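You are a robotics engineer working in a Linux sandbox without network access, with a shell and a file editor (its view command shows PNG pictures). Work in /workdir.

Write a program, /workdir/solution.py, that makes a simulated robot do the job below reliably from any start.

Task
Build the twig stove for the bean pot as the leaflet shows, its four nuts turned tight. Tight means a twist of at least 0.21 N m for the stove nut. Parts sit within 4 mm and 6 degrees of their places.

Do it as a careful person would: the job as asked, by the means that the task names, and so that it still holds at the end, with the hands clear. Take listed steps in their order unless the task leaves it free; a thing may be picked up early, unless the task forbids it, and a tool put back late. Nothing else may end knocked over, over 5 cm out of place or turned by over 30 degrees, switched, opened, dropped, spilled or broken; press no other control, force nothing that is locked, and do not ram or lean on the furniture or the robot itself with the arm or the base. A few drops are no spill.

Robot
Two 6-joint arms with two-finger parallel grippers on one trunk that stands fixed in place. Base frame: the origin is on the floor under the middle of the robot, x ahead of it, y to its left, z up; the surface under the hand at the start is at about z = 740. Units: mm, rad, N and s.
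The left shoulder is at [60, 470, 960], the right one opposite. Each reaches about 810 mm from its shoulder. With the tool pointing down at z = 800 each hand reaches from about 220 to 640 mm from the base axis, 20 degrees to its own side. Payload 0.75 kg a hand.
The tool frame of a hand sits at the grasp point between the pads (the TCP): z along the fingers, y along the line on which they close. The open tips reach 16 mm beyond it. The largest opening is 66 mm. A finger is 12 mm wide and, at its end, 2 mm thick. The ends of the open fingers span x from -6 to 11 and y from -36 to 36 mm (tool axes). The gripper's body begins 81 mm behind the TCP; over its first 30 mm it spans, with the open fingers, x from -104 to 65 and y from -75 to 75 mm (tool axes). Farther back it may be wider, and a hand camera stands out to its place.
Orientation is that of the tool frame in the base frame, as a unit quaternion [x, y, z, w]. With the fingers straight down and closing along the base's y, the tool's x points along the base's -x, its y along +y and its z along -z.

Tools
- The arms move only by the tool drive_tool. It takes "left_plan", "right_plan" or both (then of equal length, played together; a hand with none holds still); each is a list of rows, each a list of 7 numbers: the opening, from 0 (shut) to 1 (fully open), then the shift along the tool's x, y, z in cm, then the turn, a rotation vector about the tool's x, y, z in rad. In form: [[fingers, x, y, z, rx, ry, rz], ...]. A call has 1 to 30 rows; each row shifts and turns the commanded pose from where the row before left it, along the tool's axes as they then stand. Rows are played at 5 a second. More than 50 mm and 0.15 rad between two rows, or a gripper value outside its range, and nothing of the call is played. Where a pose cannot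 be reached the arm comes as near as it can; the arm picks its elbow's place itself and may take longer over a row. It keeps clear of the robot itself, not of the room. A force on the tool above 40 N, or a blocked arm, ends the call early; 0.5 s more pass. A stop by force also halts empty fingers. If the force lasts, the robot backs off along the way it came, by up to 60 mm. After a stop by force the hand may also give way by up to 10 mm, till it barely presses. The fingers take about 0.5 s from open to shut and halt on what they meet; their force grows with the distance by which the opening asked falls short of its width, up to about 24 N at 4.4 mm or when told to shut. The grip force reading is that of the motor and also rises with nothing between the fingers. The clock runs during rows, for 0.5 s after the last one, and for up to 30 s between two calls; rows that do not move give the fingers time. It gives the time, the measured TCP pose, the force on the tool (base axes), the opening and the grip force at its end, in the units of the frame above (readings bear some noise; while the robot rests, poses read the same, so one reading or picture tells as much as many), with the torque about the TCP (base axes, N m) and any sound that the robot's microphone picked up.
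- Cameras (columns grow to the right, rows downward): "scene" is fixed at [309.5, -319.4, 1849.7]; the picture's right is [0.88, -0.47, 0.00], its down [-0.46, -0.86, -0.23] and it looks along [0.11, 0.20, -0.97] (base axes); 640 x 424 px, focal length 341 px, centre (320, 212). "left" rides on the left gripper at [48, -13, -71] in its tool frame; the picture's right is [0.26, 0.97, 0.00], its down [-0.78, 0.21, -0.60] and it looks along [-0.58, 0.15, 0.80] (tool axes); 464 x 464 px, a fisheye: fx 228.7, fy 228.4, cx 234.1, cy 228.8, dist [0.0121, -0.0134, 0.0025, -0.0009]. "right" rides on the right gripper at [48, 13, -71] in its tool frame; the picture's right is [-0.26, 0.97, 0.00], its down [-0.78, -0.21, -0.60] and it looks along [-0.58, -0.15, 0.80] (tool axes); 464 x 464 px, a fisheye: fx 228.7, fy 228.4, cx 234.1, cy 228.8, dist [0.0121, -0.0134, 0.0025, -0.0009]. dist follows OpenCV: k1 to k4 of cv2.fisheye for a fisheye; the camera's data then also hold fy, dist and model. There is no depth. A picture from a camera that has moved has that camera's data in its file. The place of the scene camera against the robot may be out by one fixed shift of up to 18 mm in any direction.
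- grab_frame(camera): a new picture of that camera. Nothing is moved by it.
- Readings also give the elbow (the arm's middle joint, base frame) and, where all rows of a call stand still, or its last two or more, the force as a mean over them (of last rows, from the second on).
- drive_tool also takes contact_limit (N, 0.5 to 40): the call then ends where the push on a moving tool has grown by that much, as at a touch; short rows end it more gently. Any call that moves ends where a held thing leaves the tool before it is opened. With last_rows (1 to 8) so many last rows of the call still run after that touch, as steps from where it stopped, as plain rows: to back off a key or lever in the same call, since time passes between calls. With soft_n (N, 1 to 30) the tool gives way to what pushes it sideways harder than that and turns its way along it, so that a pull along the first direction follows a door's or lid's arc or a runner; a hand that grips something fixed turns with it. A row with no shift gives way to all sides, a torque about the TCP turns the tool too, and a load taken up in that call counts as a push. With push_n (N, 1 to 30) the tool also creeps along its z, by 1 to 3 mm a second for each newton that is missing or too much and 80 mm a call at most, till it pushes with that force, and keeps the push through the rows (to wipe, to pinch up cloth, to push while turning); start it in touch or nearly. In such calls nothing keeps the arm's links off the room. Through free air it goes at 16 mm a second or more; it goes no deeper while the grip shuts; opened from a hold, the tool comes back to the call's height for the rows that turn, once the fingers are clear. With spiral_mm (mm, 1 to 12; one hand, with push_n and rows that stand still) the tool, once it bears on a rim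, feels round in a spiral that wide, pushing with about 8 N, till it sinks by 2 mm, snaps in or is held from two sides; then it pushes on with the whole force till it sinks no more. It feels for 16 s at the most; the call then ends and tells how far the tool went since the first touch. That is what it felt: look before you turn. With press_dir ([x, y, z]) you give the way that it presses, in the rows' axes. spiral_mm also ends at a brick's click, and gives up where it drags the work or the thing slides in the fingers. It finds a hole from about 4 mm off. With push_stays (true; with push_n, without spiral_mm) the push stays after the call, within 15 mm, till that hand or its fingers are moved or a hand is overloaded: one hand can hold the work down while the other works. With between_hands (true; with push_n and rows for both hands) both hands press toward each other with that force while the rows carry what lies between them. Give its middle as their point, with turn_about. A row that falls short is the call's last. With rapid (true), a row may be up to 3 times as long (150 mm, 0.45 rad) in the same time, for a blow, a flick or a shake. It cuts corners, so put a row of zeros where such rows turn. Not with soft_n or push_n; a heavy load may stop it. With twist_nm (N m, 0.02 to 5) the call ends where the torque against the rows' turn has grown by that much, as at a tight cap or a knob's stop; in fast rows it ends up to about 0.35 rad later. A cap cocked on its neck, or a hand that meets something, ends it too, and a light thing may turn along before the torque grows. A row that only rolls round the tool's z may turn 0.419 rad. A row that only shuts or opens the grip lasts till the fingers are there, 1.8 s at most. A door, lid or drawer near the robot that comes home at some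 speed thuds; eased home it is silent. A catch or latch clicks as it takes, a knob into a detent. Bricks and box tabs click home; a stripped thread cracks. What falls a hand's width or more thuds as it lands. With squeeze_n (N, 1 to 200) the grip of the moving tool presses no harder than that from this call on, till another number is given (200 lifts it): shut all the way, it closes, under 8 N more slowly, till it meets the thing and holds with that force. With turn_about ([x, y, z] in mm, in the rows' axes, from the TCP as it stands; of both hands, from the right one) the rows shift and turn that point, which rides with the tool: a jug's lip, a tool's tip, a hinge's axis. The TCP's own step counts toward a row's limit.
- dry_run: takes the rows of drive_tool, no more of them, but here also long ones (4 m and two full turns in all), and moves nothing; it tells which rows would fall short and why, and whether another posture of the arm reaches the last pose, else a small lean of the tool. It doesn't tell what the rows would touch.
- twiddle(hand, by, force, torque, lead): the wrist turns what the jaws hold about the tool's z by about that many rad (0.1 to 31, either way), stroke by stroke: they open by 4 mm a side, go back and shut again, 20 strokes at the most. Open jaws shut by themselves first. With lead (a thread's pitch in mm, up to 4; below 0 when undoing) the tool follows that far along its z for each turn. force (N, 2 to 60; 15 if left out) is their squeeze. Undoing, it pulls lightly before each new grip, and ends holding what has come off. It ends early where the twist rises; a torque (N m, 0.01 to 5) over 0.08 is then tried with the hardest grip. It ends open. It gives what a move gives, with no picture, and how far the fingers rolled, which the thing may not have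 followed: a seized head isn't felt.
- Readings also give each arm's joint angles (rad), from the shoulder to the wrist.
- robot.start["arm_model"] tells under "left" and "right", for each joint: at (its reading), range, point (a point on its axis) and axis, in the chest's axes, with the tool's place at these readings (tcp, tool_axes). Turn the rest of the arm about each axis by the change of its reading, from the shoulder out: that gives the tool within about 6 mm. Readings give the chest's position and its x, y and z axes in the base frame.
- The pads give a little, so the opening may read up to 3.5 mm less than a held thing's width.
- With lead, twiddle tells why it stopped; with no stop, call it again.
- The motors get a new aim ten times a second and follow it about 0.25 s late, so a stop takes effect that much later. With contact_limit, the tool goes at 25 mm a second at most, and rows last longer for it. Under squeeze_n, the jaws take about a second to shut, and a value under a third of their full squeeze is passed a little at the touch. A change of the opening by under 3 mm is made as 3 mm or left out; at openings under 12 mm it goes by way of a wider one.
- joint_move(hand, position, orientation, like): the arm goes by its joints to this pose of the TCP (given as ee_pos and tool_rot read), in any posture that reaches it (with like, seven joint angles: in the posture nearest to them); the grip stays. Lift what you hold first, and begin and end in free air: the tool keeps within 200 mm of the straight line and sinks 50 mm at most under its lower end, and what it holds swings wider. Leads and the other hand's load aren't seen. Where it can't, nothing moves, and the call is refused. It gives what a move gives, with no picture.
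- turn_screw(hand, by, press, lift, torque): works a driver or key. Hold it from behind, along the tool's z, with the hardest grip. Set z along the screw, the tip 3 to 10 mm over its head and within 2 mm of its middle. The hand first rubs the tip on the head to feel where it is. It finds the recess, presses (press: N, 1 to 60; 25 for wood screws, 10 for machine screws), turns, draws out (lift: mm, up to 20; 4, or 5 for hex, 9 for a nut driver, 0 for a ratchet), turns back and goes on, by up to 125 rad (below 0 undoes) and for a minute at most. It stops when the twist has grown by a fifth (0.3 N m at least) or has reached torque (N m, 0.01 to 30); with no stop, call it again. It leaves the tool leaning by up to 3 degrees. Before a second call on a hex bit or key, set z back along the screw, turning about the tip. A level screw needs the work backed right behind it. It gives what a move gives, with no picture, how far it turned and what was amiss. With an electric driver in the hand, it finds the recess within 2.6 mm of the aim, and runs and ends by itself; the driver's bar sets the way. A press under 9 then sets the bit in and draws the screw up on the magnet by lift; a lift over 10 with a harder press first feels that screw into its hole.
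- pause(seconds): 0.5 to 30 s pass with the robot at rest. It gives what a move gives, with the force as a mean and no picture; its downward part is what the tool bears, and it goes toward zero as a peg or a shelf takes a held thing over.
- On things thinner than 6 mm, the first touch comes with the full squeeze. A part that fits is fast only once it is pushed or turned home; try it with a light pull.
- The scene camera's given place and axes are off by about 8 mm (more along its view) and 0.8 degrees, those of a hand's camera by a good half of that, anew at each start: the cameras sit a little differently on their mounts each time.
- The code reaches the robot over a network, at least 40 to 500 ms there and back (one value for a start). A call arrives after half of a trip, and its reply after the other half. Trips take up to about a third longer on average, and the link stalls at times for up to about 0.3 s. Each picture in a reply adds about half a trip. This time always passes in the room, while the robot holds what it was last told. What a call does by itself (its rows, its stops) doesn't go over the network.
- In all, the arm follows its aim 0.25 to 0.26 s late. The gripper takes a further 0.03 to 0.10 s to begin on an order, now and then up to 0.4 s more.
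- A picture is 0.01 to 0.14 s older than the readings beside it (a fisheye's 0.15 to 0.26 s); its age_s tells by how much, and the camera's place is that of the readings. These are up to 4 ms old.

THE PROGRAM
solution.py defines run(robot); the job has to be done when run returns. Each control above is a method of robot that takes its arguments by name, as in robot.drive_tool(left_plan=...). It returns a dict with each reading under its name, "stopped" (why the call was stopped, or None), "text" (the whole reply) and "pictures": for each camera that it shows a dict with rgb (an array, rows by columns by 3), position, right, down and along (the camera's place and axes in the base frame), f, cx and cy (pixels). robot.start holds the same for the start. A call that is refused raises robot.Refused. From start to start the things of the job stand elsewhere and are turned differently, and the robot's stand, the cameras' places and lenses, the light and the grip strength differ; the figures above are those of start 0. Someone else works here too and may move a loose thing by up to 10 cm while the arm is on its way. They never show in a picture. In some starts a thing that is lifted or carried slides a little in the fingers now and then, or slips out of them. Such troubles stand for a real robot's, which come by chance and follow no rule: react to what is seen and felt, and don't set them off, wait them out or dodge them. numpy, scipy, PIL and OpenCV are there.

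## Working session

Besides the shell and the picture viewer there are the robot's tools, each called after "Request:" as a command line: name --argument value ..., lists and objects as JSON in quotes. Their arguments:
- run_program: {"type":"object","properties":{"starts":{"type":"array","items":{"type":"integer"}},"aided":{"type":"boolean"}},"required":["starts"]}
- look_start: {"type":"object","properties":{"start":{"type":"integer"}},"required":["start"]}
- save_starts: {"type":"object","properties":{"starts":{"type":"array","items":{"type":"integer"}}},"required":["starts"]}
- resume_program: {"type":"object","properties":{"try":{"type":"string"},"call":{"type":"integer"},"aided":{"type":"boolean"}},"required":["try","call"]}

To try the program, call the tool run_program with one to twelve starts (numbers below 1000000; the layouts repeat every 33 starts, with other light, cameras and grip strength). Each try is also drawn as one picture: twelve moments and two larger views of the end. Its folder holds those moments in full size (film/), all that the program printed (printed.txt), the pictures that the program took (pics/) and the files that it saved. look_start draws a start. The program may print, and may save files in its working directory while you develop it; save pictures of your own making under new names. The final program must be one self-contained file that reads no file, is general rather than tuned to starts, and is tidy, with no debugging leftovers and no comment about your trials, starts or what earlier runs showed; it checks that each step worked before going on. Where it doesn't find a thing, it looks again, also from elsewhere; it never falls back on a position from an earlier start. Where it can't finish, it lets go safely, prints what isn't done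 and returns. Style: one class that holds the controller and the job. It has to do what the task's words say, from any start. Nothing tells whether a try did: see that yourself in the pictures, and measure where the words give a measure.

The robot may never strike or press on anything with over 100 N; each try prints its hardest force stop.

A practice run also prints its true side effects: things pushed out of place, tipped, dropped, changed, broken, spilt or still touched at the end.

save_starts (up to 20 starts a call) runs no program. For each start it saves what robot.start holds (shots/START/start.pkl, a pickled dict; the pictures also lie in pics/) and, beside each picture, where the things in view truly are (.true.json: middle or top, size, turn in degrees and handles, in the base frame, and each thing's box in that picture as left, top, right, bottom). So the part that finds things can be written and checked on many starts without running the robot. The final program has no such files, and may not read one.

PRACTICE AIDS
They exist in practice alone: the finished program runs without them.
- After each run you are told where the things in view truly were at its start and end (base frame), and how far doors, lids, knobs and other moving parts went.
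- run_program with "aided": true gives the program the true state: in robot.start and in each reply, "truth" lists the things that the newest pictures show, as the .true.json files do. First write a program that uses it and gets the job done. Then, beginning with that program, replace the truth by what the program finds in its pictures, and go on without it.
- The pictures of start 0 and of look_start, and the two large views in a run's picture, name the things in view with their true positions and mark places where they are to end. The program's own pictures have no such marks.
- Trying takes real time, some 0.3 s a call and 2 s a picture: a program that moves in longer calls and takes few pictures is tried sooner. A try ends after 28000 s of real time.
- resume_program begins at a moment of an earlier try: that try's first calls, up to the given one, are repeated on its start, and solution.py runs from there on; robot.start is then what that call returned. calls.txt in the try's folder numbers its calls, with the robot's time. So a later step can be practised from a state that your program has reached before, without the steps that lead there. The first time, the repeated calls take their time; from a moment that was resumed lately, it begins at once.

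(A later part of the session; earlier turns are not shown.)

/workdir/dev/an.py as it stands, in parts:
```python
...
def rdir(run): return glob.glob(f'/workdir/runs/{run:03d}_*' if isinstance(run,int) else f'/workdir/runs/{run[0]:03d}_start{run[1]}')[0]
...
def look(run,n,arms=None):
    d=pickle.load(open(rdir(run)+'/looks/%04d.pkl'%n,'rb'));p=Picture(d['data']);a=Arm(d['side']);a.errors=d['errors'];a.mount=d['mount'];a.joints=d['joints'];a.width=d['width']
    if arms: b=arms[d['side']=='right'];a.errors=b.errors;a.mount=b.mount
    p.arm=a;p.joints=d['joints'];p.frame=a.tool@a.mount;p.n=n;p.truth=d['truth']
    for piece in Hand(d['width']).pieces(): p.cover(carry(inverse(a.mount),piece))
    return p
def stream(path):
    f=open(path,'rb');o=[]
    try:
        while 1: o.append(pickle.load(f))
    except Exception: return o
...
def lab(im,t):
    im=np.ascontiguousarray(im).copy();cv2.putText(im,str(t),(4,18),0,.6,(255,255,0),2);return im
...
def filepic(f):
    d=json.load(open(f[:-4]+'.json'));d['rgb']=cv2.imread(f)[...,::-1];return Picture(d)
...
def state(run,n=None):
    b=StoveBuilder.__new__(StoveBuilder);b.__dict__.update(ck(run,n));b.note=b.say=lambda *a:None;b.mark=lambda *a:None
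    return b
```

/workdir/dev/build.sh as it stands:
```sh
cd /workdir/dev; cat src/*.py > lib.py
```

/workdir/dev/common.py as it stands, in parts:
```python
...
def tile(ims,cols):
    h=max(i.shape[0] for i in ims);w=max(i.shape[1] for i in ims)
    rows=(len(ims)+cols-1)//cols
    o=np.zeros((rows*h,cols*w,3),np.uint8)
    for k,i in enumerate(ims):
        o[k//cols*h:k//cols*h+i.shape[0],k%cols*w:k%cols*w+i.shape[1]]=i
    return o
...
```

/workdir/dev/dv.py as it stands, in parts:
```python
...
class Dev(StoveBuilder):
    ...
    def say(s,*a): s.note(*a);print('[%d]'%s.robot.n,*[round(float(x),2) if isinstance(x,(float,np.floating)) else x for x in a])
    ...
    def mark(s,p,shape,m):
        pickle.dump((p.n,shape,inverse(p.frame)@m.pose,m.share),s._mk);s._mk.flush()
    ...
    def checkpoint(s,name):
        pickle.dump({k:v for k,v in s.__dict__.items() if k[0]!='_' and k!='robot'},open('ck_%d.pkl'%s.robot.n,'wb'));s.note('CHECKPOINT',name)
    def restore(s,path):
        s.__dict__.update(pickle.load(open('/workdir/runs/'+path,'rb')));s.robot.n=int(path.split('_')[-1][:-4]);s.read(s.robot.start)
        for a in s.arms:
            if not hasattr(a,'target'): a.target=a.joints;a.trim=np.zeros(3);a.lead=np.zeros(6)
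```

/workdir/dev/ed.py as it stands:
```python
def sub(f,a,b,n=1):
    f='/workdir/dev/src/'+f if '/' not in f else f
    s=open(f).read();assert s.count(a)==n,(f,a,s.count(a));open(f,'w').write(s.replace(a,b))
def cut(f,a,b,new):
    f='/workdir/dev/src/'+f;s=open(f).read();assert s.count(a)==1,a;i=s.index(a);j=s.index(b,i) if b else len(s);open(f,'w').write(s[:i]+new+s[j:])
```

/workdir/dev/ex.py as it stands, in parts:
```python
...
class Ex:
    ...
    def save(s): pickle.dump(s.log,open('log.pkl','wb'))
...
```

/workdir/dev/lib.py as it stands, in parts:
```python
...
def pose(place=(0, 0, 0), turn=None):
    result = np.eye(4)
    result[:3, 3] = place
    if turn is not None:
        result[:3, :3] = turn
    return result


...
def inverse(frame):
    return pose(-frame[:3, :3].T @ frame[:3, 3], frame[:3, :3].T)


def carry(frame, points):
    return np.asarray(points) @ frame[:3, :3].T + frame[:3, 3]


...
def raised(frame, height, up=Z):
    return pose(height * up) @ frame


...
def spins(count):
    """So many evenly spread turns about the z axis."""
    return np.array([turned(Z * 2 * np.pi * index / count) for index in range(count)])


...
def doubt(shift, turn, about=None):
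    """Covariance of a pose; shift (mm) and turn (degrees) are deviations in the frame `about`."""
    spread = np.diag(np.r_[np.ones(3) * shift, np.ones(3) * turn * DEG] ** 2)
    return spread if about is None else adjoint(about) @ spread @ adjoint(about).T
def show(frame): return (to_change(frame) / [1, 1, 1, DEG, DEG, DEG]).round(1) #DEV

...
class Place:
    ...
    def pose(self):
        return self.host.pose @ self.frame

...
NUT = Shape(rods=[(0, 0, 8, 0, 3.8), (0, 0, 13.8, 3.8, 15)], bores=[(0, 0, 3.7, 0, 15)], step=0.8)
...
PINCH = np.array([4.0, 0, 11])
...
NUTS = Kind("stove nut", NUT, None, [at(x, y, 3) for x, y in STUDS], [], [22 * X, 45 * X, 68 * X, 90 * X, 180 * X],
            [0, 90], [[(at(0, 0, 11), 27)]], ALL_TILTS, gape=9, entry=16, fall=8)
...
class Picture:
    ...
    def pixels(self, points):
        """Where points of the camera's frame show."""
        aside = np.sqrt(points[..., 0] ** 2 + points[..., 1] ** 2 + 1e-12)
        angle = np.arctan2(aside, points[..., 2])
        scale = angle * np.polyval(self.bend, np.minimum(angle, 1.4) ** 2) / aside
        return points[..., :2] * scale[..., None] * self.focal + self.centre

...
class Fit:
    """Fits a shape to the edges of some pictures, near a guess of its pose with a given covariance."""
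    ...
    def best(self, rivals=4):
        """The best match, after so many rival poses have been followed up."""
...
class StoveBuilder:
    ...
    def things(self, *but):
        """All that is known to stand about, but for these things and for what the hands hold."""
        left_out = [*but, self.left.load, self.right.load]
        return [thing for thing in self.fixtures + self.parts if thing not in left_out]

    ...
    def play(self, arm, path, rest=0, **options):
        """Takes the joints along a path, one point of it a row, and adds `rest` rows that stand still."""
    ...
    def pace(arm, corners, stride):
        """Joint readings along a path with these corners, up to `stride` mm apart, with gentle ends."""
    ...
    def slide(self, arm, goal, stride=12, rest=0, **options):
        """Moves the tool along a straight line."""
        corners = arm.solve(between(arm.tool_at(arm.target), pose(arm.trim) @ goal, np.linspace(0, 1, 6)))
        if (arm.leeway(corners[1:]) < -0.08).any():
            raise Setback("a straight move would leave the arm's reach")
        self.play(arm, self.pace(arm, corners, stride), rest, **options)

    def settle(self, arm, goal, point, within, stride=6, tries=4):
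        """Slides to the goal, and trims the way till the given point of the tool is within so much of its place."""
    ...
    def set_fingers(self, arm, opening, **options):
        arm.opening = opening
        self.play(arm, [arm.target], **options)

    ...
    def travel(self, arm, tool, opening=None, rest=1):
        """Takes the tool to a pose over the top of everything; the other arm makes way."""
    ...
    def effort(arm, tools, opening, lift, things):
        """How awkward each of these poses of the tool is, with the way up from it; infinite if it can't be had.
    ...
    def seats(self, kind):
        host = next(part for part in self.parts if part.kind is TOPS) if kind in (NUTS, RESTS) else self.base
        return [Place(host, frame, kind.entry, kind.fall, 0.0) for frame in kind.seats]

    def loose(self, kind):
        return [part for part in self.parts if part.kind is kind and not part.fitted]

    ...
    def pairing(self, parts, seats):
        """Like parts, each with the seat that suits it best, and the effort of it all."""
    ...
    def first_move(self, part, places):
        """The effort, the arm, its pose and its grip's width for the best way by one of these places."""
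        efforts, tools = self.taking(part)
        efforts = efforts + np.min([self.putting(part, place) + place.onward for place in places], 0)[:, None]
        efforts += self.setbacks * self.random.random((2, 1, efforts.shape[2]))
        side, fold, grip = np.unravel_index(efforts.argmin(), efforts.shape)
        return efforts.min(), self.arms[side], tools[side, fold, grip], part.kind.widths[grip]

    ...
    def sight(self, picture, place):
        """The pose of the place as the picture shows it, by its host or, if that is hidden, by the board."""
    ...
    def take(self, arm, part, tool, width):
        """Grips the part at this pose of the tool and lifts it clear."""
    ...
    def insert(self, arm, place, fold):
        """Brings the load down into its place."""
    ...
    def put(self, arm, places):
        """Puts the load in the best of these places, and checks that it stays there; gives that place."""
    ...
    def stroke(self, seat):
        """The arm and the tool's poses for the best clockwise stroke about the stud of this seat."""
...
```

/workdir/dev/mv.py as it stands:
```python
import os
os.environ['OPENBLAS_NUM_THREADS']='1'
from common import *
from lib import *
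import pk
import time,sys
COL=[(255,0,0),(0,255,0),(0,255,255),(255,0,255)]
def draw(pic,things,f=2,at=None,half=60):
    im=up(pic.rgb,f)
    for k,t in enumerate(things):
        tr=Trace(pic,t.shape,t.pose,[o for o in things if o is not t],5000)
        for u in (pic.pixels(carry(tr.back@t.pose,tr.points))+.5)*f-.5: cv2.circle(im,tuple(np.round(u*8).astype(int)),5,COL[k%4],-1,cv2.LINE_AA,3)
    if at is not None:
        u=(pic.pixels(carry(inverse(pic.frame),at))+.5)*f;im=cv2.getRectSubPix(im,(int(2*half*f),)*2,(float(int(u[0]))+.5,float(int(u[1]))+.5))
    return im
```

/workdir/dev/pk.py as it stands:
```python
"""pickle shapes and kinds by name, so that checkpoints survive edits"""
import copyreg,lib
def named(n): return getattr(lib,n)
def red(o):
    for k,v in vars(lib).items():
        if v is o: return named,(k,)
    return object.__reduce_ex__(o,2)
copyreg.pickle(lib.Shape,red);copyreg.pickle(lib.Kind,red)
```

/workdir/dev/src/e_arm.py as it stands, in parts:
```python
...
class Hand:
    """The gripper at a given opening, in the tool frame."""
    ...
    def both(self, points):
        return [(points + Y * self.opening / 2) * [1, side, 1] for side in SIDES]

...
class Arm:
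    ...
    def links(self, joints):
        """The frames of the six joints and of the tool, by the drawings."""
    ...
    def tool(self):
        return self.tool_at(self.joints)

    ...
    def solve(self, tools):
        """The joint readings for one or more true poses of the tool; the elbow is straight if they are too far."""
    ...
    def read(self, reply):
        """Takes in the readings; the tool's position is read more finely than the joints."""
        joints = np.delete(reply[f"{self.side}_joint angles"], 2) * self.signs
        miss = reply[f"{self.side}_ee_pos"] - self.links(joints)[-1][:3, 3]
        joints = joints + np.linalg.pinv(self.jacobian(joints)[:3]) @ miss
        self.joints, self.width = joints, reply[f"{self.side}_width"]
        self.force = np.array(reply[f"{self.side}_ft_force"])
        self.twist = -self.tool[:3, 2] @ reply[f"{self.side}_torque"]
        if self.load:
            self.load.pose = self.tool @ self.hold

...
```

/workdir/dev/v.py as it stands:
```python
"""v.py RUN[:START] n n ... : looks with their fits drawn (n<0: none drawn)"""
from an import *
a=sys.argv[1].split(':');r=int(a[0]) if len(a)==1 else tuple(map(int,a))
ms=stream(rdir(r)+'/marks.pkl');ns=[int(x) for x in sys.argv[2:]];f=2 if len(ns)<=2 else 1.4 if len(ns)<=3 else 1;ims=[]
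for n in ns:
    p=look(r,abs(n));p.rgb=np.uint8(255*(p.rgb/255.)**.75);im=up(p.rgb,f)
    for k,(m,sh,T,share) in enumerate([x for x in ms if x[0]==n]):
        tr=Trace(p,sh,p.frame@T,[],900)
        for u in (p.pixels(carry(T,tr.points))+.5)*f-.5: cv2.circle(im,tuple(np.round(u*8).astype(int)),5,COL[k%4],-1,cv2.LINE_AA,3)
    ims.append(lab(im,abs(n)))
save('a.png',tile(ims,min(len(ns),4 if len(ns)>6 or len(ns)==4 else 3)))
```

```bash
cd /workdir/dev; L=../runs/035_start36/log.txt; awk -F'[][ ]' '($2>=343 && $2<=412)' $L | cut -c1-130; grep stud $L;  awk -F'[][ ]' '($2>=762 && $2<=783) || ($2>1190)' $L | cut -c1-130
```

```text
[344 557] drift 0.78 1113.86 0.62 [-0.4  0.6  0.2  0.  -0.2  0.4]
[344 557] stud 0.58 50.0 6.87 [-3.1 -0.3 -0.   0.  -0.  -0. ]
[345 560] CHECKPOINT hover
[345 560] joints [0.82 0.41 1.46 0.01 1.29 0.2 ]
[346 560] hold 26.9 0.82 271 0.34 [-0.2 -0.2 -0.7 -0.2 -1.   0. ]
[346 560] drift 0.71 871.17 0.21 [-0.2  0.6  0.2  0.1 -0.   0.3]
[347 562] settle [-0.34  1.16  0.39]
[348 562] settle [1.2  1.05 0.38]
[349 563] settle [-0.03  1.    1.18]
[350 563] hold 26.9 0.82 271 0.43 [-0.2 -0.2 -0.7 -0.4 -1.  -0. ]
[350 563] drift 0.71 783.88 0.48 [ 0.3  0.8  0.4  0.1 -0.2  0.3]
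[351 564] lower 21 [  0.66   1.19 -18.12] [0.2 0.3 1.9]
[352 565] lower 18 [  0.46   0.78 -16.62] [-1.9 -1.8  4.9]
[353 566] lower 15 [  0.01   0.35 -16.51] [-3.7 -5.8 10. ]
[354 567] lower 12 [ -2.04   0.1  -10.51] [1.3 0.6 2.5]
[355 568] lower 9 [-2.42  0.48 -6.71] [3.6 0.5 4. ]
[356 568] hold 26.9 0.8 269 0.49 [-0.5 -0.2 -0.7 -0.4 -0.9 -0. ]
[356 568] drift 0.72 747.59 0.16 [ 0.3  0.5  0.3  0.1 -0.1  0.2]
[356 568] in 0 6.52 2.94 [ 0.11  0.36 -0.09]
[356 568] inserted stove nut 0 6.52 2.94
[359 573] drift 0.71 886.07 0.32 [-0.3  0.7  0.2  0.  -0.1  0.3]
[359 573] seated stove nut 0.84 4.08 [ 2.6 -0.2  6.9 -0.1 -0.4 -0.1]
[359 573] CHECKPOINT put stove nut
[359 573] stroke 0.31 right 29 0.08
[361 579] drift 0.81 1109.83 0.72 [ 0.5  1.2  0.7 -0.1 -0.4  0.1]
[361 579] seated stove nut 0.74 4.58 [2.8 0.5 5.3 2.4 0.4 0.2]
[362 582] settle [1.87 1.31 3.31]
[363 583] settle [0.14 0.01 1.04]
[364 585] nut gripped 27.0 -0.03 [-3.9 -4.2  0.5]
[365 590] stroked 0.09 26.4 [ 6.7  7.5 -3.7] [ 0.4  -1.18  1.75]
[368 597] settle [-1.22 -0.07  1.09]
[369 599] nut gripped 27.2 0.02 [ 7.1  6.8 -0.1]
[370 604] stroked 0.07 27.0 [7.6 7.9 0.7] [-0.01  0.16  1.17]
[373 611] settle [-0.63 -0.08  0.78]
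[374 613] nut gripped 27.5 0.08 [5.1 6.  0.4]
[375 618] stroked 0.06 27.4 [7.6 8.  0.7] [-0.32  1.66  2.17]
[378 625] settle [-0.95  0.87  0.48]
[379 627] nut gripped 26.9 0.0 [6.9 8.  0. ]
[380 632] stroked 0.08 26.2 [6.2 4.9 0.1] [-0.51  1.77  1.07]
[383 639] settle [-0.72  0.46  0.39]
[384 641] nut gripped 27.2 -0.02 [7.  7.4 0.1]
[385 647] stroked 0.08 27.0 [ 5.9  7.3 -0.6] [-0.02  0.67  0.97]
[388 653] settle [-0.42  0.45  0.59]
[389 655] nut gripped 27.5 0.01 [2.6 5.1 0.9]
[390 660] stroked 0.05 27.5 [5.6 5.9 0.3] [-0.12  1.71  1.3 ]
[393 667] settle [-0.93  0.37  0.19]
[394 669] nut gripped 26.9 -0.03 [7.2 8.2 0.7]
[395 674] stroked 0.04 26.4 [5.8 6.6 0.8] [-0.03  1.08 -0.03]
[398 681] settle [-0.54  0.46 -0.12]
[399 683] nut gripped 27.2 -0.02 [7.2 7.8 0.5]
[400 688] stroked 0.11 27.5 [ 6.6  5.8 -0.6] [ 0.07 -0.25 -0.54]
[403 695] settle [-0.44 -1.22 -0.73]
[404 696] nut gripped 26.4 -0.02 [ 6.8  7.  -0.4]
[405 698] twist 0.03 -2.57 [2.8 3.4 0.9]
[406 699] twist 0.16 -2.53 [ 0.4 -0.5  0.3]
[407 700] twist 0.15 -2.47 [-0.6 -1.9 -0.5]
[408 701] twist 0.2 -2.42 [-3.7 -4.9 -1.1]
[409 702] twist 0.25 -2.37 [-1.7 -5.  -4.1]
[410 704] twist 0.3 -2.32 [-4.9 -7.2 -2.4]
[411 705] twist 0.38 -2.27 [-5.  -7.3 -3.7]
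[411 705] tight 8 0.38
[344 557] stud 0.58 50.0 6.87 [-3.1 -0.3 -0.   0.  -0.  -0. ]
[423 723] stud 0.91 44.0 1.02 [ 0.7 -1.   0.   0.   0.  -0. ]
[511 924] stud 0.81 44.0 2.74 [ 2.  -0.1 -0.  -0.   0.  -0. ]
[795 1482] stud 0.0 0.0 0.0 [0. 0. 0. 0. 0. 0.]
[762 1426] settle [-0.21 -3.02 -0.32]
[763 1427] settle [-0.22 -3.03 -0.42]
[764 1429] nut gripped 27.5 -0.01 [7.6 4.4 0.2]
[765 1432] stroked 0.15 26.6 [-7.5 -9.6 -0.1] [-3.16  2.7   0.07]
[768 1438] settle [ 1.46 -2.61  0.18]
[769 1439] settle [-1.14 -3.72 -4.68]
[770 1440] settle [-0.84 -3.01 -4.07]
[771 1440] settle [ 0.16 -2.7  -2.14]
[772 1442] nut gripped 27.0 0.01 [ 4.1  2.1 -0.2]
[773 1443] twist 0.08 -2.68 [-7.  -6.3  1. ]
[774 1444] twist 0.11 -2.6 [-7.  -6.1  1.7]
[775 1445] twist 0.02 -2.51 [-7.1 -7.5  1.4]
[776 1446] twist 0.08 -2.44 [-7.9 -7.2  1.1]
[777 1448] twist 0.06 -2.38 [-7.  -6.6  1.8]
[778 1449] twist 0.17 -2.32 [-6.7 -7.3  0.9]
[779 1450] twist 0.18 -2.25 [-8.1 -9.8  1.1]
[780 1452] twist 0.26 -2.2 [-6.2 -7.6  1.5]
[781 1453] twist 0.33 -2.13 [-7.8 -7.7  1.9]
[782 1454] twist 0.41 -2.08 [-8.2 -8.2  2.3]
[782 1454] tight 44 0.41
[1191 2255] settle [ 0.23  0.26 -0.32]
[1192 2257] nut gripped 27.0 0.07 [-5.6  8.9  0.1]
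[1193 2261] stroked -0.11 26.6 [ 10.1 -10.2  -6.6] [-0.61  1.56  0.25]
[1196 2265] settle [-0.45 -0.91  0.65]
[1197 2267] nut gripped 27.0 -0.06 [-6.6 10.9  0.3]
[1198 2271] stroked -0.07 26.4 [  9.6 -11.   -5.2] [-0.6   1.7  -0.28]
[1201 2275] settle [-1.21 -1.14 -0.03]
[1202 2277] nut gripped 27.0 0.03 [-3.4  4.2  1.8]
[1203 2281] stroked -0.11 26.7 [ 10.3 -10.7  -2.9] [ 0.59 -0.22  0.15]
[1206 2286] settle [ 0.65  0.43 -0.07]
[1207 2288] nut gripped 27.0 0.1 [-6.   8.7  1.2]
[1208 2292] stroked -0.12 26.7 [ 0.7 -2.3 -6.7] [ 1.45 -0.81 -0.44]
[1211 2296] settle [-0.91 -0.18 -0.05]
[1212 2298] nut gripped 27.0 -0.05 [-4.8  7.2 -0.6]
[1213 2301] stroked -0.1 26.4 [ 11.1 -10.6  -4.4] [-0.65  1.98 -0.55]
[1216 2306] settle [-0.94 -0.8  -0.25]
[1217 2308] nut gripped 27.0 -0.09 [-7.  10.5 -0.2]
[1218 2312] stroked -0.13 26.7 [ 4.  -5.5 -5.5] [ 1.23 -0.71 -0.06]
[1221 2317] settle [-0.42 -0.41  0.06]
[1222 2318] nut gripped 27.0 -0.03 [-4.6  7.7  0.7]
[1223 2322] stroked -0.06 26.7 [ 6.6 -7.5 -4.3] [ 0.27  0.59 -0.36]
[1226 2326] settle [0.36 0.   0.74]
[1227 2328] nut gripped 27.0 0.0 [-3.8  5.4  1.6]
[1228 2332] stroked -0.1 26.6 [ 11.6 -11.4  -5.3] [-0.1   0.6  -0.26]
```

```bash
cd /workdir/dev; cat > /tmp/e.py <<'E'
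from an import *
R=stream(rdir(35)+'/replies.pkl')
for side,lo,hi in(('right',530,770),('left',814,1230)):
    o=[]
    for p,r in zip(R,R[1:]):
        if lo<r[0]<hi and r[2].get('rapid') and r[3][side+'_width']<30: o.append((p[3][side+'_width'],r[3][side+'_width'],*r[3][side+'_torque']))
    o=np.array(o)
    for i in (0,1,4): print(' '.join('%.1f'%x if i<2 else '%.2f'%x for x in o[:,i]))
E
python - < /tmp/e.py; ls -l --time-style=full-iso ../runs/035_start36/looks | awk 'NR==2||NR==40{print $7,$9}'; python v.py 35 344 423 511 795
```

```text
27.0 27.5 26.4 27.4 27.2 27.4 27.4 27.4 27.4 27.4 27.4 27.4 27.4 27.4 27.4 27.4 27.4 27.4 27.4 27.4 27.4 27.4 27.4 27.4 27.4 27.4 27.4 27.4 27.4 27.4 27.4 27.4 27.4 27.4 27.2 27.4 27.4 27.4 27.4 27.4 27.4 27.5 27.5 27.5
27.2 27.5 26.4 27.5 26.4 27.4 26.4 27.5 26.4 27.5 26.4 27.5 26.4 27.4 26.4 27.4 26.4 27.4 26.4 27.4 26.4 27.4 26.4 27.4 26.4 27.5 26.4 27.4 26.4 27.5 26.4 27.5 26.4 27.5 26.4 27.4 26.4 27.5 26.4 27.4 26.4 26.9 26.6 26.6
0.04 -0.03 0.09 0.06 0.05 0.10 0.11 0.09 0.08 0.11 0.06 0.03 0.05 0.06 0.09 0.08 0.04 0.08 0.11 0.06 0.12 0.06 0.01 0.08 0.02 -0.05 0.10 0.08 0.10 0.09 0.11 0.06 0.04 0.11 0.05 0.07 0.08 0.11 0.04 0.10 0.06 0.17 0.17 0.21
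26.2 26.6 26.6 26.9 26.6 26.9 26.7 26.7 26.6 26.7 26.4 26.7 26.6 26.6 26.6 26.6 26.7 26.6 26.7 26.9 26.7 26.6 26.6 26.6 26.7 26.6 26.6 26.6 26.6 26.6 26.6 26.7 26.9 26.6 26.6 26.7 26.7 26.7 26.6 26.9 26.6 26.7 26.6 26.6 26.9 26.9 26.9 26.6 26.9 26.7 26.7 26.6 26.7 26.2 26.6 26.7 26.7 26.9 26.7 26.6 26.2 26.6 26.6 26.6 26.6 26.9 26.9 26.9 26.9 26.9 27.0 26.9 26.9 27.0 27.0 27.0 27.0 27.0 27.0 27.0 27.0
26.2 26.4 26.4 26.4 26.4 26.2 26.4 26.4 26.4 26.4 26.4 26.4 26.4 26.4 26.4 26.4 26.4 26.4 26.4 26.4 26.4 26.4 26.4 26.4 26.4 26.4 26.4 26.4 26.4 26.4 26.4 26.4 26.4 26.4 26.4 26.4 26.4 26.4 26.2 26.4 26.4 26.4 26.4 26.4 26.4 26.4 26.4 26.2 26.4 26.2 26.4 26.4 26.4 26.4 26.2 26.4 26.4 26.2 26.4 26.7 26.4 26.4 26.4 26.4 26.4 26.6 26.6 26.6 26.6 26.6 26.6 26.6 26.6 26.6 26.4 26.7 26.7 26.4 26.7 26.7 26.6
-0.07 0.00 0.04 0.04 0.01 -0.03 0.01 -0.01 0.00 0.05 0.00 0.02 0.02 0.06 0.02 0.04 0.01 -0.01 -0.01 0.00 0.01 -0.02 0.00 0.00 0.00 0.04 0.03 0.00 0.01 -0.01 0.00 -0.01 0.01 -0.02 -0.01 0.01 0.02 0.04 -0.03 -0.01 -0.01 0.01 0.01 0.03 -0.03 -0.02 0.05 0.04 0.00 -0.03 0.02 0.02 -0.02 0.06 0.02 0.01 -0.03 -0.03 0.05 0.09 0.03 0.07 0.01 0.00 0.01 -0.02 -0.04 0.00 -0.03 -0.02 -0.02 -0.04 -0.08 -0.05 0.00 -0.07 -0.03 -0.04 -0.07 -0.02 -0.09
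08:42:53.257631740 0334.pkl
```

View /workdir/view/a.png

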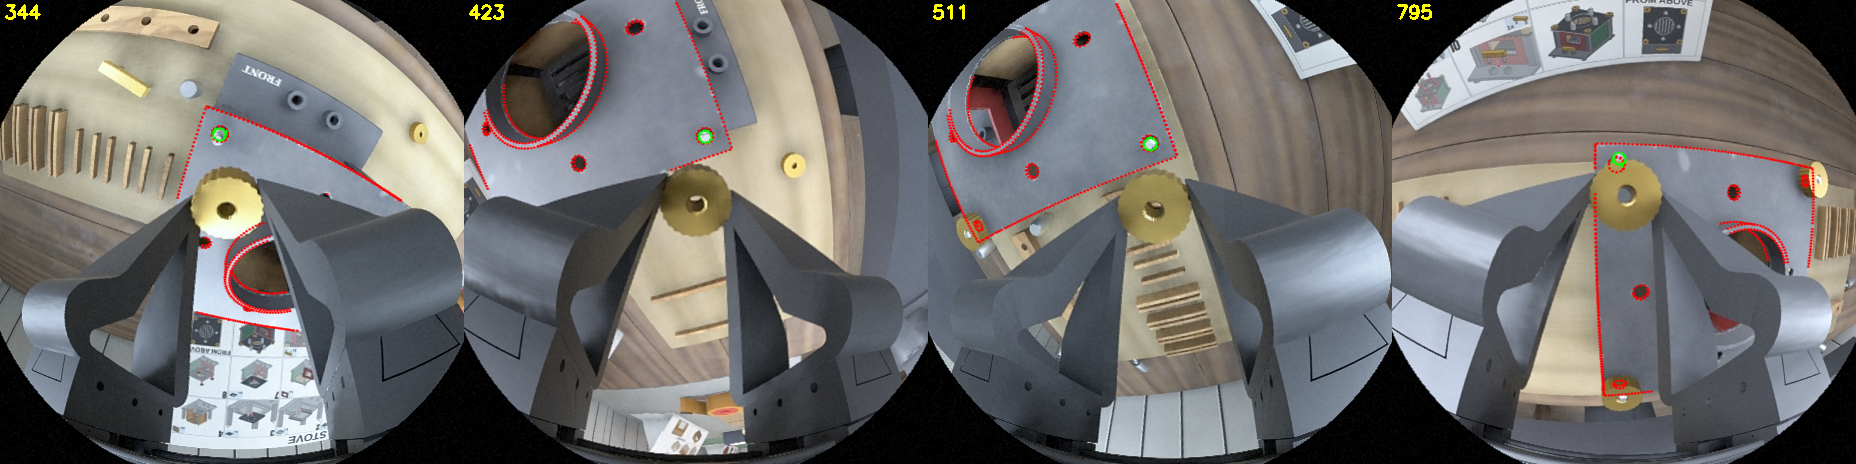

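```bash
cd /workdir/dev; cat > /tmp/e.py <<'E'
from ed import sub
sub('e_arm.py','self.twist = -self.tool[:3, 2]','self.twist = -self.links(joints)[-1][:3, 2]')
from an import *
b=state(33,332);s=b.seats(NUTS)
for seat in s[2:]:
  print(seat.pose[:3,3])
  for arm in b.arms:
    for grip in NUTS.grips[NUTS.grips[:, 2, 2] < -0.7]:
        tools = seat.over(seat.pose, 2) @ spins(36)[::-1] @ grip
        e = b.effort(arm, tools.copy(), 42, 30, b.things())
        if np.isfinite(e).any(): print(arm.side,round(np.degrees(np.arcsin(grip[0,2]))),' '.join('%.1f'%x if x<99 else '-' for x in e))
E
python - < /tmp/e.py; sh build.sh;  cat > ../solution.py <<'E'
import sys,time
sys.path.insert(0,'/workdir/dev')
from dv import *
def run(robot):
    b=Dev(robot);b.restore('033_start36/ck_332.pkl');k=b.step=NUTS
    b.find_stud=lambda *a:None
    nut,seat=b.pairing(b.loose(k),b.seats(k))[0][3]
    c,a,t,w=b.first_move(nut,[seat]);b.take(a,nut,t,w);b.put(a,[seat]);b.nut,b.seat=nut,seat;b.checkpoint('put')
    def see():
        pic=b.look(a);S=b.sight(pic,seat);m=Fit([pic],NUT,raised(S,3),doubt((1.5,1.5,3),2),[]).best();b.mark(pic,NUT,m);b.say('nut',m.share,show(inverse(S)@m.pose));return S@pose((inverse(S)@m.pose)[:3,3])
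    over=a.tool;tip=np.array([4,0,17.])
    b.say('tilt',np.degrees(np.arccos(-over[2,2])))
    low=carry(pose(turn=over[:3,:3]),np.vstack(Hand(0).both(Hand.TIP))-tip);low=low[low[:,2]<low[:,2].min()+.7].mean(0)
    for r,z,n in ((10,11,10),(10,8,10),(15,6,12),(12,6,12),(10,9,7)):
        N=see()
        def T(ang,r,z): return pose(carry(N,(r*np.cos(ang),-r*np.sin(ang),z))-low*(z>7),over[:3,:3])@pose(-tip)
        a.opening=0;r0=r if z>7 else 23
        b.settle(a,T(0,r0,21),tip,(1.5,1.5,1.5))
        path=[T(0,r0,16),T(0,r0,z+2)]+[T(x,r,z-x/6.28) for x in np.arange(2*n)*2*np.pi/n]
        b.play(a,a.solve(pose(a.trim)@np.array(path)));b.say('orbit',r,z,n,carry(inverse(N)@a.tool,tip),carry(inverse(N)@path[-1],tip),a.force)
        b.slide(a,raised(a.tool,20));a.opening=42;b.slide(a,over,rest=2)
    see();b.checkpoint('spun')
E
```

```text
[ 519.82 -133.01  875.63]
right 40 0.7 0.7 0.7 0.7 1.2 - - - - - - - - - - - - - - - - - - 1.0 0.7 0.7 0.7 0.7 0.7 0.7 1.4 - - 1.2 0.7 0.7
right 30 0.5 0.5 0.5 0.5 2.1 - - - - - - - - - - - - - - - - - - 0.8 0.5 0.5 0.5 0.5 0.5 0.5 0.5 0.5 0.5 0.5 0.5 0.5
right 20 0.3 0.3 0.3 1.8 - - - - - - - - - - - - - - - - - - - 0.7 0.4 0.3 0.3 0.3 - - - - - 1.1 0.3 0.3
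right 10 0.1 0.2 - - - - - - - - - - - - - - - - - - - - - 1.7 0.4 0.3 0.2 1.3 - - - - - - 0.1 0.1
right 0 2.7 - - - - - 1.0 0.8 0.7 0.8 2.7 - - - - 0.7 0.6 0.7 0.7 2.6 - - - - - 1.1 1.1 - - - - - - - 2.1 1.2
right -10 - - - - 3.3 0.7 0.4 0.2 0.1 0.1 0.1 0.1 - - - 0.5 0.1 0.1 0.1 0.1 0.3 - - - - - - - - - - - - - - -
right -20 - - - - - 0.7 0.3 0.3 0.3 0.3 0.3 0.3 1.1 - - 0.3 0.3 0.3 0.3 0.3 0.3 0.4 - - - - - - - - - - - - - -
right -30 - - - - - 0.8 0.5 0.5 0.5 0.5 0.5 0.5 0.5 - - 0.5 0.5 0.5 0.5 0.5 0.5 0.5 1.0 - - - - - - - - - - - - -
right -40 - - - - - 0.9 0.7 0.7 0.7 0.7 0.7 0.7 1.6 - - 1.3 0.8 1.1 0.8 0.7 0.8 1.4 1.8 - - - - - - - - - - - - -
[519.54  16.99 875.5 ]
left 40 0.7 0.7 0.7 0.7 0.7 - - - - - - - - - - - - - - - - - - - - - - - - - - - - - 1.4 0.7
left -20 - - - - - - - - - - - - - - - - - - - 1.5 1.0 - - - - - - - - - - - - - - -
left -30 - - - - - - - - - - - - - - - - - 1.0 0.5 0.5 0.5 - - - - - - - - - - - - - - -
left -40 - - - - - - - - - - - - - - - - 1.2 1.1 0.8 0.7 0.7 - - 1.6 - - - - - - - - - - - -
right 40 - - - - - - - - - - - - - - - - - - - - - - - - - - - - - - 0.7 0.7 0.7 0.7 0.9 -
right -30 - - - - - - - - - - - - - - 0.7 1.0 - - - - - - - - - - - - - - - - - - - -
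right -40 - - - - - - - - - - - 1.6 - - 0.8 0.7 0.9 2.0 - - - - - - - - - - - - - - - - - -
```

Request:
resume_program --try "033_start36" --call 332

```text
start 36: the program crashed; ended at 557 s after 11 calls; force stops 0; side effects: stove nut2 is still touched; picture: runs/036_start36/film.png
truly, at the start (base frame, mm): stove base middle [419.0, -58.0, 821.0], turned -90.0 degrees; ash pan middle [477.0, 107.0, 763.0], turned -90.0 degrees; fire grate middle [352.0, 107.0, 766.0], turned -90.0 degrees; fire brick middle [462.0, -188.0, 795.0], turned 0.0 degrees; fire brick middle [462.0, -236.0, 795.0], turned 0.0 degrees; fire brick middle [462.0, -284.0, 795.0], turned 0.0 degrees; stove wall middle [457.0, -451.0, 801.0], turned 0.0 degrees; stove wall middle [457.0, -411.0, 801.0], turned 0.0 degrees; stove wall middle [457.0, -371.0, 801.0], turned 0.0 degrees; stove front middle [457.0, -331.0, 801.0], turned 0.0 degrees; stove top middle [442.0, 270.0, 771.0], turned -90.0 degrees; pot rest middle [355.0, -171.0, 774.0], turned 176.0 degrees; pot rest middle [338.0, -506.0, 749.0], turned -170.0 degrees; pot rest middle [215.0, -172.0, 762.0], turned 117.0 degrees; pot rest middle [215.0, -409.0, 762.0], turned 107.0 degrees; twig bar middle [360.0, -240.0, 770.0], turned -109.0 degrees
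truly, at the end (base frame, mm): stove base middle [419.0, -58.0, 821.0], turned -90.0 degrees; ash pan middle [442.0, -59.0, 783.0], turned -90.0 degrees; fire grate middle [442.0, -58.0, 801.0], turned -90.0 degrees; fire brick middle [501.0, -59.0, 815.0], turned 90.0 degrees; fire brick middle [443.0, 1.0, 815.0], turned 180.0 degrees; fire brick middle [442.0, -117.0, 815.0], turned 0.0 degrees; stove wall middle [442.0, -133.0, 821.0], turned 180.0 degrees; stove front middle [367.0, -58.0, 821.0], turned -90.0 degrees; stove top middle [442.0, -58.0, 881.0], turned -180.0 degrees; pot rest middle [355.0, -171.0, 774.0], turned 176.0 degrees; pot rest middle [338.0, -506.0, 749.0], turned -170.0 degrees; pot rest middle [215.0, -172.0, 762.0], turned 117.0 degrees; pot rest middle [215.0, -409.0, 762.0], turned 107.0 degrees; twig bar middle [360.0, -240.0, 770.0], turned -109.0 degrees; stove nut middle [295.0, 396.0, 747.0], turned 34.0 degrees; stove nut middle [276.0, 88.0, 759.0], turned 177.0 degrees
Traceback (most recent call last):
  File "solution.py", line 8, in run
    c,a,t,w=b.first_move(nut,[seat]);b.take(a,nut,t,w);b.put(a,[seat]);b.nut,b.seat=nut,seat;b.checkpoint('put')
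                                                       ~~~~~^^^^^^^^^^
  File "/workdir/dev/lib.py", line 1645, in put
    self.checkpoint('hover') #DEV
    ~~~~~~~~~~~~~~~^^^^^^^^^
  File "/workdir/dev/dv.py", line 40, in checkpoint
    pickle.dump({k:v for k,v in s.__dict__.items() if k[0]!='_' and k!='robot'},open('ck_%d.pkl'%s.robot.n,'wb'));s.note('CHECKPOINT',name)
    ~~~~~~~~~~~^^^^^^^^^^^^^^^^^^^^^^^^^^^^^^^^^^^^^^^^^^^^^^^^^^^^^^^^^^^^^^^^^^^^^^^^^^^^^^^^^^^^^^^^^^^^^^^^^^
AttributeError: Can't get local object 'run.<locals>.<lambda>'
```

```bash
cd /workdir/dev; sed -i 's/b.find_stud=lambda \*a:None/Dev.find_stud=lambda *a:None/' ../solution.py; ls ../shots | wc -l; ls ../shots/3 ../shots/3/pics; cat mv.py | head -40; cat > /tmp/e.py <<'E'
from an import *
ims=[]
for s in range(0,33,1):
    f=glob.glob(f'/workdir/shots/{s}/pics/*scene.png')[0];p=filepic(f);t=json.load(open(f[:-4]+'.true.json'))
    t=t if isinstance(t,list) else t.get('things',t)
    B=[x for x in t if x['name']=='fire brick' ];B=max(B,key=lambda x:x['centre'][1])['centre']
    K=pose((B[0]-80,B[1]+130,752))
    # orthophoto on the table plane, board frame x 100..600, y -200..700
    gx,gy=np.meshgrid(np.arange(600,100,-2.5),np.arange(700,-200,-4),indexing='ij')
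    px=p.pixels(carry(inverse(p.frame)@K,np.stack([gx,gy,-12+0*gx],-1))).astype(np.float32)
    im=cv2.remap(p.rgb,px,None,cv2.INTER_LINEAR)
    for x in (185,250,300): cv2.line(im,(0,int((600-x)/2.5)),(20,int((600-x)/2.5)),(255,0,0))
    ims.append(lab(im,s))
save('a.png',tile(ims,7))
E
python - < /tmp/e.py
```

```text
36
../shots/3:
pics
start.pkl

../shots/3/pics:
000_left.json
000_left.png
000_left.true.json
000_right.json
000_right.png
000_right.true.json
000_scene.json
000_scene.png
000_scene.true.json
import os
os.environ['OPENBLAS_NUM_THREADS']='1'
from common import *
from lib import *
import pk
import time,sys
COL=[(255,0,0),(0,255,0),(0,255,255),(255,0,255)]
def draw(pic,things,f=2,at=None,half=60):
    im=up(pic.rgb,f)
    for k,t in enumerate(things):
        tr=Trace(pic,t.shape,t.pose,[o for o in things if o is not t],5000)
        for u in (pic.pixels(carry(tr.back@t.pose,tr.points))+.5)*f-.5: cv2.circle(im,tuple(np.round(u*8).astype(int)),5,COL[k%4],-1,cv2.LINE_AA,3)
    if at is not None:
        u=(pic.pixels(carry(inverse(pic.frame),at))+.5)*f;im=cv2.getRectSubPix(im,(int(2*half*f),)*2,(float(int(u[0]))+.5,float(int(u[1]))+.5))
    return im
```

View /workdir/view/a.png

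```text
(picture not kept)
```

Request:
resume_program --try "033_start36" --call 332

```text
start 36: the program ran to its end; ended at 632 s after 55 calls; force stops 0; side effects: none; picture: runs/037_start36/film.png
truly, at the start (base frame, mm): stove base middle [419.0, -58.0, 821.0], turned -90.0 degrees; ash pan middle [477.0, 107.0, 763.0], turned -90.0 degrees; fire grate middle [352.0, 107.0, 766.0], turned -90.0 degrees; fire brick middle [462.0, -188.0, 795.0], turned 0.0 degrees; fire brick middle [462.0, -236.0, 795.0], turned 0.0 degrees; fire brick middle [462.0, -284.0, 795.0], turned 0.0 degrees; stove wall middle [457.0, -451.0, 801.0], turned 0.0 degrees; stove wall middle [457.0, -411.0, 801.0], turned 0.0 degrees; stove wall middle [457.0, -371.0, 801.0], turned 0.0 degrees; stove front middle [457.0, -331.0, 801.0], turned 0.0 degrees; stove top middle [442.0, 270.0, 771.0], turned -90.0 degrees; pot rest middle [355.0, -171.0, 774.0], turned 176.0 degrees; pot rest middle [338.0, -506.0, 749.0], turned -170.0 degrees; pot rest middle [215.0, -172.0, 762.0], turned 117.0 degrees; pot rest middle [215.0, -409.0, 762.0], turned 107.0 degrees; twig bar middle [360.0, -240.0, 770.0], turned -109.0 degrees
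truly, at the end (base frame, mm): stove base middle [419.0, -58.0, 821.0], turned -90.0 degrees; ash pan middle [442.0, -59.0, 783.0], turned -90.0 degrees; fire grate middle [442.0, -58.0, 801.0], turned -90.0 degrees; fire brick middle [501.0, -59.0, 815.0], turned 90.0 degrees; fire brick middle [443.0, 0.0, 815.0], turned 180.0 degrees; fire brick middle [442.0, -117.0, 815.0], turned 0.0 degrees; stove wall middle [442.0, -133.0, 821.0], turned 180.0 degrees; stove front middle [367.0, -58.0, 821.0], turned -90.0 degrees; stove top middle [442.0, -58.0, 881.0], turned -180.0 degrees; pot rest middle [355.0, -171.0, 774.0], turned 176.0 degrees; pot rest middle [338.0, -506.0, 749.0], turned -170.0 degrees; pot rest middle [215.0, -172.0, 762.0], turned 117.0 degrees; pot rest middle [215.0, -409.0, 762.0], turned 107.0 degrees; twig bar middle [360.0, -240.0, 770.0], turned -109.0 degrees; stove nut middle [295.0, 396.0, 747.0], turned 34.0 degrees; stove nut middle [276.0, 88.0, 759.0], turned 177.0 degrees
[350] inserted stove nut 0 8.1 0.5
[353] seated stove nut 0.76 0.46 [ 0.1 -0.4  5.3  0.5  0.3  0. ]
[353] tilt 32.46
[354] nut 0.79 [ 0.8 -1.2  5.3 -2.3 -2.8  0. ]
[359] orbit 10 11 10 [ 9.97 -0.45 18.76] [11.7   3.69 11.78] [-9.1  9.3  3.7]
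[362] nut 0.79 [ 0.7 -0.8  5.7 -1.3 -2.8  0. ]
[364] orbit 10 8 10 [ 3.75 -1.35 15.56] [8.09 5.88 6.1 ] [-8.1  6.6  5.1]
[367] nut 0.79 [ 0.6 -1.1  5.  -2.  -1.6  0. ]
[371] orbit 15 6 12 [17.71 12.31  8.1 ] [12.99  7.5   4.08] [-9.3 11.5  1.4]
[374] nut 0.78 [ 0.6 -1.2  5.5 -2.  -1.5 -0. ]
[377] orbit 12 6 12 [16.24 14.02  6.91] [10.39  6.    4.08] [-9.7  9.9  2.1]
[380] nut 0.8 [ 1.  -1.4  5.4 -2.5 -2.6  0. ]
[384] orbit 10 9 7 [ 7.06  0.36 18.94] [9.84 5.61 9.81] [-9.1  8.2  5.5]
[387] nut 0.78 [ 0.3 -0.3  4.9  2.1 -0.4 -0.1]
```

```bash
cd /workdir/dev; cat > ../solution.py <<'E'
import sys,time
sys.path.insert(0,'/workdir/dev')
from dv import *
def run(robot):
    b=Dev(robot);b.restore('037_start36/ck_353.pkl');nut,seat=b.nut,b.seat;a=b.left
    def see():
        pic=b.look(a);S=b.sight(pic,seat);m=Fit([pic],NUT,raised(S,3),doubt((1.5,1.5,3),2),[]).best();b.mark(pic,NUT,m)
        b.say('nut',m.share,show(inverse(S)@m.pose),[(t['centre'],t['yaw'],t['tilt']) for t in b.robot.truth if 'nut' in t['name'] and t['centre'][2]>850]);return S@pose((inverse(S)@m.pose)[:3,3])
    over=a.tool;tip=np.array([4,0,17.])
    low=carry(pose(turn=over[:3,:3]),np.vstack(Hand(0).both(Hand.TIP))-tip);low=low[low[:,2]<low[:,2].min()+.7].mean(0)
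    def orbit(r,z,n,turns):
        N=see()
        def T(ang,r,z): return pose(carry(N,(r*np.cos(ang),-r*np.sin(ang),z))-low*(z>6.5),over[:3,:3])@pose(-tip)
        a.opening=0;r0=r if z>6.5 else 25
        b.settle(a,T(0,r0,21),tip,(1.5,1.5,1.5))
        path=[T(0,r0,16),T(0,r0,z+.4)]+[T(x,r,z) for x in np.arange(turns*n+1)*2*np.pi/n]
        b.play(a,a.solve(pose(a.trim)@np.array(path)));b.say('orbit',r,z,n,carry(inverse(N)@a.tool,tip),carry(inverse(N)@path[-1],tip),a.force)
        b.slide(a,raised(a.tool,20));a.opening=42;b.slide(a,over,rest=2)
    orbit(11,7,16,.75);orbit(13,6,16,.75);N=see()
    arm,tools=b.stroke(seat);tools=pose([*(N-seat.pose)[:2,3],0])@tools
    b.travel(a,raised(tools[0],30))
    for i in range(3):
        b.settle(a, tools[0], PINCH, (2, 2, 2.5));path=a.solve(pose(a.trim)@tools)
        b.set_fingers(a,0);b.play(a,b.pace(a,path,35));b.set_fingers(a,42)
        if i<2: b.play(a,b.pace(a,path[::-1],35))
    b.slide(a,raised(a.tool,30));b.travel(a,over)
    orbit(11,7,16,.75);orbit(13,6,16,.75);orbit(13,6,12,3);orbit(11,7,12,3);see()
E
```

```text
(no output)
```

Request:
resume_program --try "037_start36" --call 353 --aided true

```text
start 36: the program ran to its end; ended at 692 s after 61 calls; force stops 0; side effects: none; picture: runs/038_start36/film.png
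truly, at the start (base frame, mm): stove base middle [419.0, -58.0, 821.0], turned -90.0 degrees; ash pan middle [477.0, 107.0, 763.0], turned -90.0 degrees; fire grate middle [352.0, 107.0, 766.0], turned -90.0 degrees; fire brick middle [462.0, -188.0, 795.0], turned 0.0 degrees; fire brick middle [462.0, -236.0, 795.0], turned 0.0 degrees; fire brick middle [462.0, -284.0, 795.0], turned 0.0 degrees; stove wall middle [457.0, -451.0, 801.0], turned 0.0 degrees; stove wall middle [457.0, -411.0, 801.0], turned 0.0 degrees; stove wall middle [457.0, -371.0, 801.0], turned 0.0 degrees; stove front middle [457.0, -331.0, 801.0], turned 0.0 degrees; stove top middle [442.0, 270.0, 771.0], turned -90.0 degrees; pot rest middle [355.0, -171.0, 774.0], turned 176.0 degrees; pot rest middle [338.0, -506.0, 749.0], turned -170.0 degrees; pot rest middle [215.0, -172.0, 762.0], turned 117.0 degrees; pot rest middle [215.0, -409.0, 762.0], turned 107.0 degrees; twig bar middle [360.0, -240.0, 770.0], turned -109.0 degrees
truly, at the end (base frame, mm): stove base middle [419.0, -58.0, 821.0], turned -90.0 degrees; ash pan middle [442.0, -59.0, 783.0], turned -90.0 degrees; fire grate middle [442.0, -58.0, 801.0], turned -90.0 degrees; fire brick middle [501.0, -59.0, 815.0], turned 90.0 degrees; fire brick middle [443.0, 1.0, 815.0], turned 180.0 degrees; fire brick middle [442.0, -117.0, 815.0], turned 0.0 degrees; stove wall middle [442.0, -133.0, 821.0], turned -180.0 degrees; stove front middle [367.0, -58.0, 821.0], turned -90.0 degrees; stove top middle [442.0, -58.0, 881.0], turned -180.0 degrees; pot rest middle [355.0, -171.0, 774.0], turned 176.0 degrees; pot rest middle [338.0, -506.0, 749.0], turned -170.0 degrees; pot rest middle [215.0, -172.0, 762.0], turned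 117.0 degrees; pot rest middle [215.0, -409.0, 762.0], turned 107.0 degrees; twig bar middle [360.0, -240.0, 770.0], turned -109.0 degrees; stove nut middle [295.0, 396.0, 747.0], turned 34.0 degrees; stove nut middle [276.0, 88.0, 759.0], turned 177.0 degrees
[354] nut 0.75 [ 0.5 -0.8  5.1 -0.6 -1.2  0. ] [([517.0, 17.0, 888.0], -29.0, 0)]
[356] orbit 11 7 16 [ 2.72  3.98 19.07] [3.61 8.81 9.68] [-8.4  8.3  5.6]
[359] nut 0.78 [ 0.8 -1.4  5.3 -3.3 -2.1 -0. ] [([517.0, 17.0, 888.0], -27.0, 0)]
[361] orbit 13 6 16 [ 3.51 16.31 11.3 ] [-0. 13.  6.] [-8.3  9.6  2.6]
[364] nut 0.79 [ 0.8 -1.3  5.5 -3.2 -2.5 -0. ] [([517.0, 17.0, 888.0], -28.0, 0)]
[364] stroke 3.75 left 5 40.07
[384] nut 0.78 [ 0.7 -1.   5.2 -2.1 -2.5 -0. ] [([517.0, 17.0, 888.0], -152.0, 0)]
[386] orbit 11 7 16 [ 2.42  6.45 18.92] [3.61 8.81 9.68] [-8.4  7.   5.1]
[389] nut 0.8 [-0.   0.3  5.5  3.5  1.1  0. ] [([517.0, 17.0, 888.0], -162.0, 0)]
[394] orbit 13 6 16 [ 3.77 15.31 10.04] [-0. 13.  6.] [-9.8 10.8  1.7]
[397] nut 0.81 [ 0.5 -1.   5.  -1.4 -1.3 -0. ] [([517.0, 17.0, 888.0], -98.0, 0)]
[402] orbit 13 6 12 [21.44  8.64 11.92] [13.  0.  6.] [-7.9 13.2  1.6]
[405] nut 0.77 [ 0.4  0.2  5.   3.1 -0.8  0. ] [([517.0, 17.0, 888.0], 168.0, 0)]
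[411] orbit 11 7 12 [14.73 -1.28 18.5 ] [14.61 -2.19  9.68] [-7.9  9.1 -0.4]
[414] nut 0.81 [ 0.4 -1.   4.3 -1.7 -1.6 -0. ] [([517.0, 17.0, 888.0], 16.0, 0)]
```

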